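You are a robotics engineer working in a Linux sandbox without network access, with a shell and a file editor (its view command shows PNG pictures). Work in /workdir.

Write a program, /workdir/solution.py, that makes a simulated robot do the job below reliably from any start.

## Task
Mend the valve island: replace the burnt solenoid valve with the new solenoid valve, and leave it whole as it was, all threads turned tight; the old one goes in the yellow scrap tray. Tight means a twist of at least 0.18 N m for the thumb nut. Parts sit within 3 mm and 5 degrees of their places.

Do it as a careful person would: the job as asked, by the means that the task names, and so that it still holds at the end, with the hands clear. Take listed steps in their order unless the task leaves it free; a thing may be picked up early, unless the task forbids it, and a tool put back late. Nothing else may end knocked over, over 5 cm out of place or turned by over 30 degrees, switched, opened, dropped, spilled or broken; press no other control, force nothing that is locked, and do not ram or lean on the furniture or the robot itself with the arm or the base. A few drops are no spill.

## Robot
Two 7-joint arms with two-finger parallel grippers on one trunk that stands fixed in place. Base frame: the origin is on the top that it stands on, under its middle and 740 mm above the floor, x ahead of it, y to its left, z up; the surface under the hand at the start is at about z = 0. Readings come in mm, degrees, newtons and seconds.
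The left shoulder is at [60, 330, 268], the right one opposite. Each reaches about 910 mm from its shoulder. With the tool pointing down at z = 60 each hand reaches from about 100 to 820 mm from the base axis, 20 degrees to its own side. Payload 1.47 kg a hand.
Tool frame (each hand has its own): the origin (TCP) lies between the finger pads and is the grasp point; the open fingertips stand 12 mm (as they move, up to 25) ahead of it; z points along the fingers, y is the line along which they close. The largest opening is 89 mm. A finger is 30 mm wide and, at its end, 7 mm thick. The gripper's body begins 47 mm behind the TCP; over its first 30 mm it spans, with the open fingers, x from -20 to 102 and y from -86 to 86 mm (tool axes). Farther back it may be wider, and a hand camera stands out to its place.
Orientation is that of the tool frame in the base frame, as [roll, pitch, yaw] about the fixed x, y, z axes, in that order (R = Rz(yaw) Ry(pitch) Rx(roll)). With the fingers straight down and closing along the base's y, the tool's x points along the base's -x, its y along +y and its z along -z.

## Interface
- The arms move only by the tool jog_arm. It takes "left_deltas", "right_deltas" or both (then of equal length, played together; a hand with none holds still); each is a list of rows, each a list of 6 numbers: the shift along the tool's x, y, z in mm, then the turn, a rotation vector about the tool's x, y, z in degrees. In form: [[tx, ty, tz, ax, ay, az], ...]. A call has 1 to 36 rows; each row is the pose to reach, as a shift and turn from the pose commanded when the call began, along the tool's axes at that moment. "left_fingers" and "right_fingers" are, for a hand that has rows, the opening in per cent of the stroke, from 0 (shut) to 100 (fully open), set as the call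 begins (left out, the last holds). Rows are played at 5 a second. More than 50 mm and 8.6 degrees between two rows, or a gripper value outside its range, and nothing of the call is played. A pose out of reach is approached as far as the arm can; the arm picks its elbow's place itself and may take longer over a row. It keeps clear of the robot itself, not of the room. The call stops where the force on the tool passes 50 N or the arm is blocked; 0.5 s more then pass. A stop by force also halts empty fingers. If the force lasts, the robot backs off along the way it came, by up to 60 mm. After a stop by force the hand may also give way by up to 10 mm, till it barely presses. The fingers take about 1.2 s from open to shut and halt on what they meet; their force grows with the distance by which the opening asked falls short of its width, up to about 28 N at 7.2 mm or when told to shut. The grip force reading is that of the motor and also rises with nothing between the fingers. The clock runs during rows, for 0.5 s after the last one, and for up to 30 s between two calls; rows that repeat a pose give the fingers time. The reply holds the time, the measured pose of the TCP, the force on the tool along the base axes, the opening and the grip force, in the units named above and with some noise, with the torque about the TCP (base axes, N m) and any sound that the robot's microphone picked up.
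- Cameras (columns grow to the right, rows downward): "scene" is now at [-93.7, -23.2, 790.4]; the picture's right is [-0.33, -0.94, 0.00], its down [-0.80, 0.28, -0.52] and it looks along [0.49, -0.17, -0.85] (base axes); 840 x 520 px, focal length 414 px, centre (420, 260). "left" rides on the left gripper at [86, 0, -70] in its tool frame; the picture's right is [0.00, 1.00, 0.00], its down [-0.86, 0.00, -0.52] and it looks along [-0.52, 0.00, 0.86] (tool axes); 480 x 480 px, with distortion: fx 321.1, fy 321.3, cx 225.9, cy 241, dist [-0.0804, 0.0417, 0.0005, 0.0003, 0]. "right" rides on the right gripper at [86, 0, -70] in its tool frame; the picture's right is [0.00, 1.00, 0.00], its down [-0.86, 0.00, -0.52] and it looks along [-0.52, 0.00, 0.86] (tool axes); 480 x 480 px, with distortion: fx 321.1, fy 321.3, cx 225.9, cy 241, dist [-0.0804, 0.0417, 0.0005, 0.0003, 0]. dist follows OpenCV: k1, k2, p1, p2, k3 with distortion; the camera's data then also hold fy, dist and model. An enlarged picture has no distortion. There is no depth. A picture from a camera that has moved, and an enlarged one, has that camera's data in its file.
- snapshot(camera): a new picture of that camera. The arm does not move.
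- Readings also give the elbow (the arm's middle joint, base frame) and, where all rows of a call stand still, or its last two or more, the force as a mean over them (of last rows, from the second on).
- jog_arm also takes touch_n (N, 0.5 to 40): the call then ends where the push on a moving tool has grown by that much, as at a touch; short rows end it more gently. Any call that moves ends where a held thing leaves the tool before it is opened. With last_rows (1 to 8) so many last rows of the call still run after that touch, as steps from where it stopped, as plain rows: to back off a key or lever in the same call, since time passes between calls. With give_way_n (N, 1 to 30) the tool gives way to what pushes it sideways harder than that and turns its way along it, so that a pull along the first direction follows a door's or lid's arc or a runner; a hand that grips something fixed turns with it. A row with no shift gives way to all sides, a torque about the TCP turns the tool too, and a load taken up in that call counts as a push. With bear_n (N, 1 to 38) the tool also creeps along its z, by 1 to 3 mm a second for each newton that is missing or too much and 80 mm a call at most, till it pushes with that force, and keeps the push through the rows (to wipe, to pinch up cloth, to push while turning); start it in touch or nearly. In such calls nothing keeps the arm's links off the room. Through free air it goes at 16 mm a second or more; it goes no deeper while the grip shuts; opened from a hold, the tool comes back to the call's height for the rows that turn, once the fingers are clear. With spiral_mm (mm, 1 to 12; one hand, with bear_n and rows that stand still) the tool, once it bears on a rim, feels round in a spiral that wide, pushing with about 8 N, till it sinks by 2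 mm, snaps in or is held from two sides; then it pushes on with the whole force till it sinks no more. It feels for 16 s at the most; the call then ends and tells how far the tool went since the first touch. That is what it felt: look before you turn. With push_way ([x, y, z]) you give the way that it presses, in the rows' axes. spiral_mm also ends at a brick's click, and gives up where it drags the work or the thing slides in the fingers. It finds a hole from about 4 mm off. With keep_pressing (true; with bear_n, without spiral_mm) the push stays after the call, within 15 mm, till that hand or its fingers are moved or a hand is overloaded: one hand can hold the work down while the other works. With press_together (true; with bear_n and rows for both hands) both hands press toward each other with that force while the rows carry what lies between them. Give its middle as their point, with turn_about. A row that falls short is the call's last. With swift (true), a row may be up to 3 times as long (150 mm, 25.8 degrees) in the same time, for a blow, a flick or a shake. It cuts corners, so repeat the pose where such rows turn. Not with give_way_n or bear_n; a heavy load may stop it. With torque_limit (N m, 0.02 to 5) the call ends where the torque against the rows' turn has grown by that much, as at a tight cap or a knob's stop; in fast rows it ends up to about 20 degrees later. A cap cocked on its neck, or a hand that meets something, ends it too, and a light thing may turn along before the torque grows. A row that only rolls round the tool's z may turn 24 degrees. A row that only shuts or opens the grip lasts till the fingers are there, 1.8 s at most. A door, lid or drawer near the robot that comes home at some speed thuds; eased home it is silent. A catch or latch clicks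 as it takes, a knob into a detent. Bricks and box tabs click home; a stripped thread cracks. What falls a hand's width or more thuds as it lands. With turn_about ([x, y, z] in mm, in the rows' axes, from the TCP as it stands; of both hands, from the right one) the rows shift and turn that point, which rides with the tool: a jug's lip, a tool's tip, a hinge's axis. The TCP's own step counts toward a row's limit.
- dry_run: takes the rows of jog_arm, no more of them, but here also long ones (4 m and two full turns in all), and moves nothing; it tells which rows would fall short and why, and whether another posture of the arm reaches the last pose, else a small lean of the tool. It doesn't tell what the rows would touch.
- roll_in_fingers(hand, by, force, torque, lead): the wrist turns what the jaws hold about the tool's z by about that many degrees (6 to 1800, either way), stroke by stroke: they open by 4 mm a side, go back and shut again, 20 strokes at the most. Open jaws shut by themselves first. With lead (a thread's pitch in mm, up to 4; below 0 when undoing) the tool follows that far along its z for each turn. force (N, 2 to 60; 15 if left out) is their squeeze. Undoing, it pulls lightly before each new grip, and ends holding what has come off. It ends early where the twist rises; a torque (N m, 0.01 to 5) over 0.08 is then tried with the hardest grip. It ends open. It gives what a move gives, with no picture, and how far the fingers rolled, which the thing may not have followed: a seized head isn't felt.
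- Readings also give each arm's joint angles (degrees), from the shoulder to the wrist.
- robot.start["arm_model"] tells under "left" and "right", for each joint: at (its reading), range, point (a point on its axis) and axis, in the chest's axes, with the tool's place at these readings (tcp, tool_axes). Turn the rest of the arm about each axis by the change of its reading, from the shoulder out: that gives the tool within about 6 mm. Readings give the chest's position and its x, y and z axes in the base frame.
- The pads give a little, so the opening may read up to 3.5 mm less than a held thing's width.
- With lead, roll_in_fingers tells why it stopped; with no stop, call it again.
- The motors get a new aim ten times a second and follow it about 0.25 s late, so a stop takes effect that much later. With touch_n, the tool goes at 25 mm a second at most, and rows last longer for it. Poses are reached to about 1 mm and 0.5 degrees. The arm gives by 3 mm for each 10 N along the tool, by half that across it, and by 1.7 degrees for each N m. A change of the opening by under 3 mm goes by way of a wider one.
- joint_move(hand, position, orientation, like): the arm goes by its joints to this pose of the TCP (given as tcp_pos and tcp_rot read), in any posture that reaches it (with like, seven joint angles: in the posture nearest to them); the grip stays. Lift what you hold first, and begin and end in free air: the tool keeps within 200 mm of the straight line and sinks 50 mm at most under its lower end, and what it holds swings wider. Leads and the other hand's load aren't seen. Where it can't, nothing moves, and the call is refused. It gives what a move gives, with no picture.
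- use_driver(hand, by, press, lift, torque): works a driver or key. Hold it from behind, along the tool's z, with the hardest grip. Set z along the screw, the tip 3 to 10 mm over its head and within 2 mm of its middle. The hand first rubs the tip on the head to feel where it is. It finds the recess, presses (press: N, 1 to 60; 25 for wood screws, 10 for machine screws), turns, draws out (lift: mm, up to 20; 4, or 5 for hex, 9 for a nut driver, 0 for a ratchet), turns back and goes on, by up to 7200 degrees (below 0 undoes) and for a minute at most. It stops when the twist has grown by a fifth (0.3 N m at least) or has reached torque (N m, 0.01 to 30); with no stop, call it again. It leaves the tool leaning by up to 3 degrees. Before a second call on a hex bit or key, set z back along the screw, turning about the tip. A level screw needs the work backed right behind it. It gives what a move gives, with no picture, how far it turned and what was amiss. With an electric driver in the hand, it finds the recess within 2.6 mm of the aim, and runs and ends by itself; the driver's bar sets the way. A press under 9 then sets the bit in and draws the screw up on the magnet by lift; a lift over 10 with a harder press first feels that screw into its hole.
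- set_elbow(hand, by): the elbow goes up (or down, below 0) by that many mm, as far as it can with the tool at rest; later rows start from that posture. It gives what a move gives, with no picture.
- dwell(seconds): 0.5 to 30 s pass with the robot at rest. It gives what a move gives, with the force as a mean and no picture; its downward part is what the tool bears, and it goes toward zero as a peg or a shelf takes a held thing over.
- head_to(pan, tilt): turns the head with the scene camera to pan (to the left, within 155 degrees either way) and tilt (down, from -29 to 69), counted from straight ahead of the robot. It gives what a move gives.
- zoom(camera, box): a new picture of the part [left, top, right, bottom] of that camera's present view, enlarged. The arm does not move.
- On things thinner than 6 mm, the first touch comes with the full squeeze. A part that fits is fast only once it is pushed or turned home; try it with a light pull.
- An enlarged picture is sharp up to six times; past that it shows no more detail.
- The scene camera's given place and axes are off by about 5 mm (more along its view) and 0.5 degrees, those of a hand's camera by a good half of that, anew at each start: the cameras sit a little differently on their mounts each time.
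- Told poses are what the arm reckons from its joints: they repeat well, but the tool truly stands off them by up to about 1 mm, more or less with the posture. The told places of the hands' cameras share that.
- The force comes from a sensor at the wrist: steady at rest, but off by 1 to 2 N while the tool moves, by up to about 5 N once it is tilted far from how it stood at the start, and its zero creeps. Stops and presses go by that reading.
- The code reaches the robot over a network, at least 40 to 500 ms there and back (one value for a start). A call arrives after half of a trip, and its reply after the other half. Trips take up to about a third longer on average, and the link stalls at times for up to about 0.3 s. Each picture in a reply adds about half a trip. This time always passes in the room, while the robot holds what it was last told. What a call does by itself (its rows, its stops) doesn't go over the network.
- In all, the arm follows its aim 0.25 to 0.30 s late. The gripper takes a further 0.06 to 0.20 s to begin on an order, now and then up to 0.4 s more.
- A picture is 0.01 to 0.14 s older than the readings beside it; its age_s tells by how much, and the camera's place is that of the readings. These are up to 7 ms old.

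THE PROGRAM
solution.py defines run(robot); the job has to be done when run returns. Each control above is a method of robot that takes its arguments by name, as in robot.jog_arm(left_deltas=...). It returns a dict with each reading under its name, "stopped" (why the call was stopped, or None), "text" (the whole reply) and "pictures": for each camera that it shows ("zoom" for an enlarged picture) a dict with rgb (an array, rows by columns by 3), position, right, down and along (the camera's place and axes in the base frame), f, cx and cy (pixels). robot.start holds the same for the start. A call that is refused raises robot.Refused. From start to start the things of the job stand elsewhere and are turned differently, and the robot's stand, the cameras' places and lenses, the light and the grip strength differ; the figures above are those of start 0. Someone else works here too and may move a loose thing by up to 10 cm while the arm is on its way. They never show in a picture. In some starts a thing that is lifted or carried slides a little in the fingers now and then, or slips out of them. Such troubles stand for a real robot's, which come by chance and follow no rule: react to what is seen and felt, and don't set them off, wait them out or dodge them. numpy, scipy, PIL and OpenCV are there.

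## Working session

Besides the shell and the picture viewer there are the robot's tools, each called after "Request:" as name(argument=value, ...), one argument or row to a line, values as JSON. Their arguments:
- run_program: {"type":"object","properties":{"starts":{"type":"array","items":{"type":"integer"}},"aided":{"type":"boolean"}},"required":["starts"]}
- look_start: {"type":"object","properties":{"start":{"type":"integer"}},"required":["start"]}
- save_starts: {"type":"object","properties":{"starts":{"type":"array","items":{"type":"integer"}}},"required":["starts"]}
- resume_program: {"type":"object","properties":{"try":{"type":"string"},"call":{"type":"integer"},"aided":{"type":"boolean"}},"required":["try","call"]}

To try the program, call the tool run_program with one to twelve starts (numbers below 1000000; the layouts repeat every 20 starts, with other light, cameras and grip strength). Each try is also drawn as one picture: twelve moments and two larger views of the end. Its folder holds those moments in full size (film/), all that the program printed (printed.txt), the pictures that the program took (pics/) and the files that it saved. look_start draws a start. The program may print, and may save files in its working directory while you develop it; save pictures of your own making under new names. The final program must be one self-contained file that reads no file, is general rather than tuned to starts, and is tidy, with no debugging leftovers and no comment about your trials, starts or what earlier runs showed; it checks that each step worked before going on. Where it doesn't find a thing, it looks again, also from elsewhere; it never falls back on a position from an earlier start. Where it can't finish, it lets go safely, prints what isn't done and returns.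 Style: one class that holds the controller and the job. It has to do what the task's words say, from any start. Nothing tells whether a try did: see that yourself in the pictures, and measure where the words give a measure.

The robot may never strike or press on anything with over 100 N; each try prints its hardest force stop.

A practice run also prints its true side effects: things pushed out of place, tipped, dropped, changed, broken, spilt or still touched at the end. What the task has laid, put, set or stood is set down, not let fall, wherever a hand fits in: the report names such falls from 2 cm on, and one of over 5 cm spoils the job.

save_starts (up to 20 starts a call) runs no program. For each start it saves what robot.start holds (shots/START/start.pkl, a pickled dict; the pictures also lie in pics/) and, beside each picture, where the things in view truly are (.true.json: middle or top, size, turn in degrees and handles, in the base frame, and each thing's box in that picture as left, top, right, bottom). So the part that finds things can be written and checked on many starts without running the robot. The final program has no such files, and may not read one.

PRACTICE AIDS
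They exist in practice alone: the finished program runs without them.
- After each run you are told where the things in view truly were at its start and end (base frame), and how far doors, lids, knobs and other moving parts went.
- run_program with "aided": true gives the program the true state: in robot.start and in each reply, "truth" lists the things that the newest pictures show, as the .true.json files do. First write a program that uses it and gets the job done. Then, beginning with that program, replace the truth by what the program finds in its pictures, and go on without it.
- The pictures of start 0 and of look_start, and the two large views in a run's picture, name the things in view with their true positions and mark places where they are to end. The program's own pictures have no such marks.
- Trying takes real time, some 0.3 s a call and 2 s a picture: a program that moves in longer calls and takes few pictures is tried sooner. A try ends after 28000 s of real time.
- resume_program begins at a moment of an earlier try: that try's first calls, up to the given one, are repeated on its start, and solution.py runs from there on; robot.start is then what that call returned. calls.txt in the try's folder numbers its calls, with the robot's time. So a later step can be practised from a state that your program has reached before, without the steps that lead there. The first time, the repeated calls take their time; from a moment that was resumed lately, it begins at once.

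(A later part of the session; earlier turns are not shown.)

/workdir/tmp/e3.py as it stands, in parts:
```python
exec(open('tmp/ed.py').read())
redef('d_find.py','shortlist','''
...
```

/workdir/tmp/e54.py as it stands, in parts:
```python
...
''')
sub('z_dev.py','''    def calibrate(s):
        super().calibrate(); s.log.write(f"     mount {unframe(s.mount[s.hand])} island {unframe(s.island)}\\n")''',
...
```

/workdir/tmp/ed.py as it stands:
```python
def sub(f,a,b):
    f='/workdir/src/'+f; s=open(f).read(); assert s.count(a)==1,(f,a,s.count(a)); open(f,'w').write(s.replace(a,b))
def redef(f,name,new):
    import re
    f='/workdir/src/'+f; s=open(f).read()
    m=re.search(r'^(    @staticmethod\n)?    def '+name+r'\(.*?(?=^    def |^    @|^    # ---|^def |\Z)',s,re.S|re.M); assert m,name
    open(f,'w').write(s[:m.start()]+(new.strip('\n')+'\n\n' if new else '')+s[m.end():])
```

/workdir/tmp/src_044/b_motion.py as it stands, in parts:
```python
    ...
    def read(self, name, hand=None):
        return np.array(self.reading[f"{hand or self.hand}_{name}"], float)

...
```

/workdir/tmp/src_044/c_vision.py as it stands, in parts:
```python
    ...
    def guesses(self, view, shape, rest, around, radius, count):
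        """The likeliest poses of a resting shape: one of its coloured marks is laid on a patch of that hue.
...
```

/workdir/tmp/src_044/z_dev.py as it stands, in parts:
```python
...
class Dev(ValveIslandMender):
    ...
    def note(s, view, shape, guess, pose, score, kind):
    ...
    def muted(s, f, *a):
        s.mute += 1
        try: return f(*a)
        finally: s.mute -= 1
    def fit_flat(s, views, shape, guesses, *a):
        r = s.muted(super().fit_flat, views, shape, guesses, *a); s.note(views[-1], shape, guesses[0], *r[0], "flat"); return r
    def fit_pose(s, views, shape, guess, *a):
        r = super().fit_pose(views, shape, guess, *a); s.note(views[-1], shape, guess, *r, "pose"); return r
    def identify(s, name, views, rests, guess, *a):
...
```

```bash
cd /workdir && python3 - <<'EOF'
exec(open('tmp/ed.py').read())
sub('z_dev.py','r = s.muted(super().fit_flat, views, shape, guesses, *a); s.note(views[-1], shape, guesses[0], *r[0], "flat"); return r','''r = s.muted(super().fit_flat, views, shape, guesses, *a)
        if r: s.note(views[-1], shape, guesses[0], *r[0], "flat")
        return r''')
EOF
awk '/DROP/{f=1} f' runs/045_start509/log.txt | grep -v "cpu\|examine\|recognise\|viewpoints" | sed -E 's/\[ +/[/g; s/  +/ /g' | cut -c1-200 | head -120
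```

```text
 DROP nut at A at [-104. -84.6 46.2] x[-0.69 -0.73 0.01] z[0.01 0. 1. ]
#70 t151 put_aside/set_down/reach/swing r {'fingers': 33.33} [-103.9 -84.5 74. ] h-133.7 t0.6 F[-0.4 0.1 0.1] Tz0.0 op29.0 held[-1. 3. 42.] tilt90 
#71 t153 put_aside/set_down/reach/swing r {'fingers': 0} [-103.9 -84.6 73.9] h-133.7 t0.6 F[-0.4 0.1 0.2] Tz0.0 op0.0 held[-1. 3. 41.] tilt90 
#72 t154 recover/fingers r {'fingers': 36.22} [-103.9 -84.5 73.9] h-133.7 t0.6 F[-0.4 0.1 0.2] Tz0.0 op31.8 
#73 t157 recover/feel r {'touch_n': 15} [-103.9 -84.5 104.4] h-133.7 t0.5 F[-0.4 0.1 0. ] Tz-0.01 op31.8 
#74 t158 recover/fingers r {'fingers': 99.56} [-103.9 -84.5 104.2] h-133.7 t0.6 F[-0.4 0. -0.2] Tz-0.01 op88.5 
 flat nut at A 0.61 d[-10.6 3. 12.6 -60.6 81.3 -81.3] at [-98.1 -91.8 12.6] x[0.76 0.65 0. ] z[-0.65 0.76 0. ] err[3. -3.6 0.6] truetilt90
 flat nut at A 0.61 d[-10.6 3. 12.6 -60.6 81.3 -81.3] at [-98.1 -91.8 12.6] x[0.76 0.65 0. ] z[-0.65 0.76 0. ] err[3. -3.6 0.6] truetilt90
 ident1 nut at A 0.67 d[0.1 0. 19.9 -125.4 125.4 -4. ] at [-110.9 -76.6 12.6] x[-0. 0. 1.] z[0.69 -0.72 0. ] err[0.3 0.5 0.6] truetilt90
 ident3 nut at A 0.76 d[-0. 0.7 -0.3 0. 4.2 -180. ] at [-111.6 -76.9 12.6] x[0. -0. -1.] z[0.73 -0.69 0. ] err[-0.1 0.4 0.6] truetilt90
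 FOUND nut at A [-111.6 -76.9 12.6] x[-0.69 -0.73 -0. ] z[0.73 -0.69 0. ]
#84 t189 pick/approach/reach/swing r [-100.3 -75.9 82.5] h-133.5 t0.2 F[-0.4 0.3 0.3] Tz0.0 op88.5 
 grasp nut at A right hold[-9. -15. 7.5] z[0. 1. -0.] y[0. -0. -1.] w15 gap22 fit False
#85 pick/verify/muted/look right [137, 153, 292, 308]
 verify nut at A right d[0.6 0. 0.3 0. 2.5 -0. ] at [-111.8 -77.6 12.6] x[-0.72 -0.7 -0. ] z[0.7 -0.72 0. ] err[-0.6 -0.5 0.6]
#86 t192 pick/close_on/move r {'fingers': 41.78} [-99.7 -76.9 82.6] h-136.0 t0.2 F[-0.4 0. 0. ] Tz0.0 op37.4 
#87 t195 pick/close_on/feel r {'touch_n': 6} [-100. -76.5 27.6] h-136.0 t0.2 F[-0.4 0.1 0.1] Tz-0.01 op37.4 
#88 t197 pick/close_on/fingers r {'fingers': 0} [-99.9 -76.5 27.5] h-136.0 t0.2 F[-0.6 0.1 0.1] Tz0.0 op14.7 
#89 pick/close_on/note_held/look right [126, 226, 292, 391]
 pose nut at A 0.49 d[0.5 -1. 0.1 -0. 0. 0.2] at [-112. -78. 13.6] x[-0.72 -0.69 -0. ] z[0.69 -0.72 0. ] err[-0.8 -1. 1.6] truetilt90
#90 t198 pick/move r [-99.9 -76.7 53.1] h-136.0 t0.2 F[-0.3 0. -0.6] Tz-0.01 op14.7 held[-1. 0. 0.] tilt90 
#91 t202 rearrange/put_aside/set_down/reach/move r [-100.1 -76.9 95. ] h-136.0 t0.3 F[-0.4 0.1 -0.4] Tz-0.01 op14.7 held[-1. 0. 0.] tilt90 
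#92 t206 rearrange/put_aside/set_down/reach/swing r [-211.6 59.9 95.2] h45.3 t0.0 F[-0.4 0. -0.5] Tz-0.01 op14.7 held[-1. -1. 0.] tilt90 
#93 t207 rearrange/put_aside/set_down/reach/move r [-211.4 60.4 67.4] h44.8 t0.0 F[-0.4 0.1 -0.4] Tz-0.02 op14.7 held[-1. -0. 0.] tilt90 
#94 rearrange/put_aside/set_down/regard/look right [126, 226, 292, 391]
 pose nut at A 0.49 d[0.2 -0.2 0.1 -0. 0. 0.1] at [-199.2 62.1 53.6] x[0.71 0.7 -0.01] z[-0.7 0.71 0. ] err[1.7 1.3 1.6] truetilt90
 pose nut at A 0.48 d[0.2 -0.2 0.1 -0. 0. 0.9] at [-199.2 62.1 53.6] x[0.71 0.7 -0.02] z[-0.7 0.71 0. ] err[1.7 1.3 1.6] truetilt90
#95 rearrange/put_aside/set_down/regard/look right [76, 137, 346, 407]
 pose nut at A 0.50 d[-5.7 -6.4 0.1 -0. -0. -0.3] at [-198.9 62.4 53.9] x[0.5 0.5 -0.71] z[-0.7 0.71 0. ] err[2. 1.5 1.9] truetilt90
 pose nut at A 0.50 d[-3.1 -5.1 0.1 -0. -0. -0.7] at [-198.9 62.4 54. ] x[0.62 0.61 -0.5 ] z[-0.7 0.71 0. ] err[2. 1.6 2. ] truetilt90
 pose nut at A 0.50 d[-1. -3.1 0.1 -0. -0. -0.6] at [-198.9 62.4 54. ] x[0.69 0.68 -0.26] z[-0.7 0.71 0. ] err[2. 1.6 2. ] truetilt90
 pose nut at A 0.50 d[0.6 -0.5 0.1 -0. -0. -0.2] at [-198.9 62.4 54. ] x[0.71 0.7 -0. ] z[-0.7 0.71 0. ] err[2. 1.6 2. ] truetilt90
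 pose nut at A 0.50 d[1.3 2.3 0.1 0. 0. 0.3] at [-199. 62.4 53.9] x[0.69 0.68 0.25] z[-0.7 0.71 0. ] err[1.9 1.5 1.9] truetilt90
 pose nut at A 0.47 d[1.3 5.3 0.1 0. 0. 2.4] at [-199. 62.3 53.8] x[0.63 0.63 0.46] z[-0.7 0.71 0. ] err[1.8 1.4 1.8] truetilt90
 pose nut at A 0.48 d[0.5 8.1 0.1 0. 0. 3.5] at [-199.1 62.2 53.7] x[0.53 0.53 0.66] z[-0.7 0.71 0. ] err[1.8 1.4 1.7] truetilt90
 pose nut at A 0.51 d[-12.8 -13.4 0.1 -0. -0. -0.7] at [-198.9 62.4 53.9] x[0.5 0.5 -0.7] z[-0.7 0.71 0. ] err[2. 1.5 1.9] truetilt90
 pose nut at A 0.52 d[-8.2 -13.7 0.1 -0. -0. -0.9] at [-198.9 62.4 54. ] x[0.62 0.61 -0.49] z[-0.7 0.71 0. ] err[2. 1.6 2. ] truetilt90
 pose nut at A 0.52 d[-3.6 -12.6 0.1 0. -0. -0.8] at [-198.9 62.4 53.9] x[0.69 0.68 -0.25] z[-0.7 0.71 0. ] err[2. 1.6 1.9] truetilt90
 pose nut at A 0.51 d[0.5 -10.5 0.1 -0. -0. -0.8] at [-198.9 62.4 53.9] x[0.71 0.7 0.01] z[-0.7 0.71 0. ] err[2. 1.5 1.9] truetilt90
 pose nut at A 0.50 d[3.9 -7.4 0.1 -0. -0. -0.6] at [-198.9 62.4 53.9] x[0.68 0.68 0.26] z[-0.7 0.71 0. ] err[2. 1.5 1.9] truetilt90
 pose nut at A 0.50 d[6.3 -3.4 0.1 -0. -0. -0.2] at [-199. 62.3 53.8] x[0.62 0.61 0.5 ] z[-0.7 0.71 0. ] err[1.9 1.5 1.8] truetilt90
 pose nut at A 0.51 d[7.6 1. 0.1 0. 0. 0.2] at [-199. 62.3 53.8] x[0.51 0.5 0.7 ] z[-0.7 0.71 0. ] err[1.8 1.4 1.8] truetilt90
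 pose nut at A 0.20 d[-3.8 -1.9 1.7 -0. 0. 0.6] at [-201.4 62.2 29.4] x[0.49 0.49 -0.72] z[-0.7 0.71 0. ] err[-0.5 1.3 -22.6] truetilt90
 pose nut at A 0.19 d[-2.2 -2. 1.7 -0. 0. 0.2] at [-200.5 63. 30.9] x[0.61 0.61 -0.51] z[-0.7 0.71 0. ] err[0.4 2.2 -21.1] truetilt90
 pose nut at A 0.19 d[-0.6 -0.3 1.7 0. 0. 0.1] at [-200.3 63.2 31.3] x[0.68 0.68 -0.27] z[-0.7 0.71 0. ] err[0.6 2.4 -20.7] truetilt90
 pose nut at A 0.51 d[0.4 -20.5 0.1 -0. -0. -0.8] at [-198.9 62.4 53.9] x[0.71 0.7 0.01] z[-0.7 0.71 0. ] err[2. 1.5 1.9] truetilt90
 pose nut at A 0.52 d[6.4 -17. 0.1 -0. -0. -0.8] at [-198.9 62.4 53.9] x[0.68 0.68 0.27] z[-0.7 0.71 0. ] err[2. 1.5 1.9] truetilt90
 pose nut at A 0.52 d[11.3 -12.1 0.1 -0. -0. -0.9] at [-199. 62.4 53.9] x[0.61 0.61 0.51] z[-0.7 0.71 0. ] err[1.9 1.5 1.9] truetilt90
 pose nut at A 0.52 d[14.7 -6.1 0.1 0. -0. -0.9] at [-199. 62.3 53.9] x[0.5 0.49 0.71] z[-0.7 0.71 0. ] err[1.9 1.5 1.9] truetilt90
 pose nut at A 0.11 d[-5. -1.3 2. -0. 0. 1.9] at [-202.4 61.5 19.8] x[0.48 0.48 -0.73] z[-0.7 0.71 0. ] err[-1.5 0.7 -32.2] truetilt90
 pose nut at A 0.11 d[-3.4 -2.5 1.9 -0. 0. 1.2] at [-201.3 62.6 21.9] x[0.6 0.6 -0.52] z[-0.7 0.71 0. ] err[-0.4 1.8 -30.1] truetilt90
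 pose nut at A 0.10 d[-1.6 -1. 2. -0. 0. 0.9] at [-201. 63. 22.2] x[0.68 0.68 -0.28] z[-0.7 0.71 0. ] err[-0.1 2.1 -29.8] truetilt90
 pose nut at A 0.20 d[-3. -3.9 1.9 -0. 0. 2.1] at [-202.6 61.2 27.4] x[0.71 0.7 -0.04] z[-0.7 0.71 0. ] err[-1.7 0.3 -24.6] truetilt90
 pose nut at A 0.19 d[-0.3 -2.5 1.7 0. 0. 0.4] at [-202.1 61.6 28.2] x[0.69 0.68 0.24] z[-0.7 0.71 0. ] err[-1.2 0.7 -23.8] truetilt90
 pose nut at A 0.46 d[4.9 -15.8 2. -0. 0. 1.6] at [-205.5 58.5 43.9] x[0.63 0.62 0.47] z[-0.7 0.71 0. ] err[-4.7 -2.4 -8.1] truetilt90
 pose nut at A 0.46 d[9.4 -11.3 2. 0. 0. 0.5] at [-205.6 58.5 43.8] x[0.51 0.51 0.7 ] z[-0.7 0.71 0. ] err[-4.7 -2.4 -8.2] truetilt90
 pose nut at A 0.04 d[0.1 0.2 0.5 -0. 0. 0.1] at [-199.7 62.2 5.1] x[0.5 0.49 -0.71] z[-0.7 0.71 0. ] err[1.2 1.4 -46.9] truetilt90
 pose nut at A 0.04 d[0.5 0.3 0.6 -0. -0. -0.2] at [-199. 63.1 7.5] x[0.61 0.61 -0.5 ] z[-0.7 0.71 0. ] err[1.9 2.2 -44.5] truetilt90
 pose nut at A 0.03 d[0.1 0.2 0.2 0. -0. -0.1] at [-198.8 62.6 10.6] x[0.68 0.68 -0.26] z[-0.7 0.71 0. ] err[2.1 1.8 -41.4] truetilt90
 pose nut at A 0.08 d[-2.2 -0.5 1.9 -0. 0. 1.7] at [-202.1 61.7 13.9] x[0.71 0.7 -0.04] z[-0.7 0.71 0. ] err[-1.2 0.9 -38.1] truetilt90
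 pose nut at A 0.11 d[-0.8 -3.8 2. -0. 0. 1.3] at [-202.8 61.1 19.3] x[0.69 0.69 0.23] z[-0.7 0.71 0. ] err[-1.9 0.3 -32.7] truetilt90
 pose nut at A 0.19 d[0.3 -6.3 1.9 0. 0. 2.3] at [-204.9 58.9 23.4] x[0.63 0.63 0.46] z[-0.7 0.71 0. ] err[-4. -1.9 -28.6] truetilt90
 pose nut at A 0.22 d[1.1 -3.2 2. 0. 0. 1. ] at [-205.7 58.3 22.2] x[0.51 0.51 0.69] z[-0.7 0.71 0. ] err[-4.9 -2.6 -29.8] truetilt90
 regard nut at A still
#96 t213 rearrange/put_aside/set_down/move r [-211.4 60.4 67.5] h44.8 t0.0 F[-0.4 0.1 -0.3] Tz-0.01 op14.7 held[-1. -0. 1.] tilt90 
#97 t215 rearrange/put_aside/set_down/feel r {'touch_n': 5} [-211.1 60. 41.2] h44.8 t0.0 F[-0.4 0.2 -0.3] Tz-0.01 op14.7 held[-1. 0. 0.] tilt90 
#98 t218 rearrange/put_aside/set_down/feel r {'touch_n': 3} [-211.4 59.8 27.3] h44.8 t0.0 F[-0.4 0.2 0.1] Tz0.0 op14.7 held[-1. 0. 0.] tilt90 STOP10 force 
#99 t219 rearrange/put_aside/set_down/release/fingers r {'fingers': 30.67} [-211.4 59.8 27.3] h44.8 t0.0 F[-0.3 0. 0.2] Tz-0.01 op27.6 
#100 t220 rearrange/put_aside/set_down/release/move r [-211.3 60.4 82.8] h44.8 t0.1 F[0. 0.3 -0.1] Tz-0.01 op27.6 
 flat nut at A 0.49 d[8. 2.3 12.6 75. -59.5 -59.5] at [-200.3 60.3 12.6] x[-0.69 -0.72 0. ] z[-0.72 0.69 0. ] err[-0.3 0.1 0.6] truetilt90
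 flat nut at A 0.59 d[204.8 223.4 86.6 -68. 71.2 -71.2] at [92.2 15.2 86.6] x[-0.86 -0.51 0. ] z[0.51 -0.86 0. ] err[-16.7 8.8 14.6] truetilt0
 ident1 nut at A 0.53 d[5.2 0.5 -0.2 -6.8 2.6 178.2] at [-199.7 60.7 17.8] x[0.07 -0.03 -1. ] z[-0.71 0.7 -0.08] err[0.4 0.5 5.2] truetilt90
 ident3 nut at A 0.78 d[5.1 1.1 1.2 6.7 1.7 -178.1] at [-201. 60.5 12.6] x[0. -0. 1.] z[-0.7 0.72 0. ] err[-0.7 0.5 0.6] truetilt90
 FOUND nut at A [-201. 60.5 12.6] x[0.72 0.7 0. ] z[-0.7 0.72 0. ]
#110 t253 pick/approach/reach/swing r [-219.8 79.6 85.9] h134.0 t30.1 F[-0.1 -0.1 0.3] Tz0.03 op27.6 
 grasp nut at A right hold[-0. -18.2 26.9] z[0. 0.87 -0.5 ] y[1. -0. 0.] w25 gap22 fit False
#111 pick/verify/muted/look right [134, 123, 295, 283]
 verify nut at A right d[-0.2 0. 1.1 0. -0.9 0. ] at [-201.9 61.1 12.6] x[0.71 0.71 0. ] z[-0.71 0.71 0. ] err[-1.7 1. 0.6]
#112 t255 pick/close_on/move r {'fingers': 53.11} [-220.4 80.1 85.5] h134.9 t30.1 F[-0.4 0.1 0.1] Tz0.03 op47.6 
#113 t258 pick/close_on/feel r {'touch_n': 6} [-220.8 80.1 42.8] h135.0 t30.1 F[0.2 -0.4 1.5] Tz0.03 op47.6 STOP11 force 
#114 t260 pick/close_on/move r [-220.4 80.1 85.6] h134.9 t30.0 F[-0.1 0. -0.1] Tz0.0 op47.6 
 flat nut at A 0.49 d[-2. -8.2 12.6 20.1 116.7 116.7] at [-199.6 61.2 12.6] x[-0.69 -0.72 0. ] z[-0.72 0.69 0. ] err[0.4 0.9 0.6] truetilt90
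 flat nut at A 0.61 d[75.8 -293.2 86.6 -35.9 -105.7 105.7] at [92.4 15.9 86.6] x[-0.88 -0.48 0. ] z[0.48 -0.88 0. ] err[-16.7 9.4 14.6] truetilt0
 ident1 nut at A 0.54 d[0.1 0. -0.6 -1.3 0. 180. ] at [-199.3 60.7 12.6] x[0.7 0.71 0. ] z[-0.71 0.7 0. ] err[0.9 0.5 0.6] truetilt90
 ident3 nut at A 0.74 d[-1.3 0. 0.9 -1.8 1.8 -90. ] at [-200.8 60.4 12.6] x[0. -0. 1.] z[-0.69 0.73 0. ] err[-0.5 0.4 0.6] truetilt90
 FOUND nut at A [-200.8 60.4 12.6] x[0.73 0.69 0. ] z[-0.69 0.73 0. ]
#124 t290 pick/approach/reach/swing r [-212.3 59.9 82.4] h43.3 t0.1 F[-0.8 -0.1 0.1] Tz0.0 op47.6 
 grasp nut at A right hold[-9. -15. 7.5] z[0. 1. -0.] y[0. -0. -1.] w15 gap22 fit False
#125 pick/verify/muted/look right [136, 152, 292, 307]
 verify nut at A right d[1. 0. -0.5 0. -1.8 0. ] at [-199.8 60.7 12.6] x[0.71 0.71 0. ] z[-0.71 0.71 0. ] err[0.4 0.6 0.6]
#126 t292 pick/close_on/move r {'fingers': 41.78} [-211.5 59.5 82.1] h45.0 t0.1 F[-0.4 -0.2 -0.1] Tz0.0 op37.4 
#127 t295 pick/close_on/feel r {'touch_n': 6} [-211.4 59.7 39.4] h45.0 t0.1 F[-0.1 -0.2 0.1] Tz0.0 op37.4 STOP12 force 
#128 t297 pick/close_on/move r [-211.8 59.3 82.5] h45.0 t0.1 F[-0.3 -0.1 -0.2] Tz0.0 op37.4 
 flat nut at A 0.49 d[-6. 5.8 12.6 85.6 32.8 32.8] at [-199.4 59.2 12.6] x[-0.69 -0.72 0. ] z[-0.72 0.69 0. ] err[0.7 -1.1 0.6] truetilt90
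 flat nut at A 0.49 d[-6. 5.8 12.6 85.6 32.8 32.8] at [-199.4 59.2 12.6] x[-0.69 -0.72 0. ] z[-0.72 0.69 0. ] err[0.7 -1.1 0.6] truetilt90
 ident1 nut at A 0.54 d[0. 1.2 -0.4 7.6 0. -0. ] at [-199.3 59.1 12.6] x[-0. 0. -1.] z[-0.71 0.7 0. ] err[0.9 -1.1 0.6] truetilt90
 ident3 nut at A 0.78 d[0. 0.1 2.1 0. -2.3 180. ] at [-200.8 60.5 12.6] x[0. -0. 1.] z[-0.69 0.72 0. ] err[-0.6 0.5 0.6] truetilt90
 FOUND nut at A [-200.8 60.5 12.6] x[0.72 0.69 0. ] z[-0.69 0.72 0. ]
#138 t328 pick/approach/reach/swing r [-201.5 60.9 81.4] h133.9 t0.0 F[-0.4 -0.1 0.1] Tz0.0 op37.4 
 grasp nut at A right hold[-0. -14.9 0.5] z[0. 1. -0.] y[1. -0. -0.] w25 gap22 fit False
#139 pick/verify/muted/look right [137, 154, 293, 310]
 verify nut at A right d[-0.1 0. 0.8 0. -1.5 0. ] at [-201.5 61.1 12.6] x[0.7 0.71 0. ] z[-0.71 0.7 0. ] err[-1.3 0.9 0.6]
#140 t330 pick/close_on/move r {'fingers': 53.11} [-201.8 61.8 82.3] h135.1 t0.1 F[-0.2 -0.1 0. ] Tz0.0 op47.6 
#141 t333 pick/close_on/feel r {'touch_n': 6} [-201.2 61.1 27.6] h135.0 t0.1 F[-0.3 -0.1 0. ] Tz0.0 op47.6 
#142 t335 pick/close_on/fingers r {'fingers': 0} [-201.4 61.1 27.8] h135.0 t0.1 F[-0.5 0.2 0.5] Tz0.01 op24.1 
#143 pick/close_on/note_held/look right [128, 227, 293, 391]
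 pose nut at A 0.81 d[-0.1 1. -1.5 0.4 -0. -0. ] at [-200.4 60. 11.6] x[0.71 0.71 -0. ] z[-0.71 0.71 0.01] err[-0.2 -0.2 -0.3] truetilt90
#144 t336 pick/move r [-201.7 61.1 52.6] h135.0 t0.1 F[-0.3 0. -0.6] Tz0.01 op24.1 held[-2. -1. 0.] tilt90 
#145 t338 rearrange/put_aside/set_down/reach/swing r [-199.6 61.3 68.6] h135.0 t0.1 F[-0.4 0.1 0. ] Tz0.0 op24.1 held[-1. -0. 0.] tilt90 
#146 rearrange/put_aside/set_down/regard/look right [128, 227, 293, 391]
 pose nut at A 0.81 d[-0.1 0.9 -0.9 0.4 -0. -0. ] at [-197.9 59.5 51.5] x[0.71 0.71 -0. ] z[-0.71 0.71 0.01] err[0.1 0. -1.4] truetilt90
 pose nut at A 0.83 d[-0.2 2.1 -1.7 1.9 -0. -0. ] at [-197.4 58.8 50.3] x[0.71 0.71 -0. ] z[-0.71 0.71 0.04] err[0.7 -0.6 -2.4] truetilt90
 regard nut at A still
#147 t340 rearrange/put_aside/set_down/move r [-199.7 61.1 68.2] h135.0 t0.1 F[-0.4 0. -0.5] Tz-0.01 op24.1 held[-2. 0. 1.] tilt90 
#148 t342 rearrange/put_aside/set_down/feel r {'touch_n': 5} [-199.5 61.1 41.5] h135.0 t0.0 F[-0.5 0.1 -0.5] Tz-0.01 op24.1 held[-2. -0. 0.] tilt90 
#149 t344 rearrange/put_aside/set_down/feel r {'touch_n': 3} [-199.6 61.4 27.7] h135.0 t0.1 F[-0.4 -0.4 0.4] Tz-0.01 op24.1 held[-1. -0. 0.] tilt90 STOP10 force 
#150 t346 rearrange/put_aside/set_down/release/fingers r {'fingers': 42.0} [-199.7 61.4 27.7] h135.0 t0.1 F[-0.5 -0.2 0.2] Tz0.0 op37.1 
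#151 t347 rearrange/put_aside/set_down/release/move r [-199.4 61.4 82.7] h135.0 t0.1 F[-0.5 -0.2 -0.2] Tz-0.01 op37.1 
 flat nut at A 0.49 d[-1.8 -8.2 12.6 -81.8 -60.2 -81.8] at [-198.1 60.9 12.6] x[0. -0. 1.] z[-0.75 0.66 0. ] err[0.3 0.4 0.6] truetilt90
 flat nut at A 0.49 d[-1.8 -8.2 12.6 -81.8 -60.2 -81.8] at [-198.1 60.9 12.6] x[0. -0. 1.] z[-0.75 0.66 0. ] err[0.3 0.4 0.6] truetilt90
```

```bash
cd /workdir && cat build.sh && wc -l src/*.py
```

```text
#!/bin/bash
# build.sh | build.sh dev [expfile] | build.sh resume RUN STEP [expfile]
cd /workdir
cat src/[a-y]_*.py > solution.py
if [ "$1" = dev ]; then cat src/z_dev.py $2 >> solution.py; fi
if [ "$1" = resume ]; then cat src/z_dev.py $4 >> solution.py
python3 -c "
import base64,zlib
print('RESUME = (%r, $3)' % base64.b64encode(zlib.compress(open('runs/$2/state$3.pkl','rb').read())).decode())" >> solution.py; grep "^STEP $3 " runs/$2/log.txt; fi
python3 -m py_compile solution.py && rm -rf __pycache__; wc -l solution.py
  232 src/a_head.py
  217 src/b_motion.py
  243 src/c_vision.py
  309 src/d_find.py
  501 src/e_job.py
  133 src/z_dev.py
 1635 total
```

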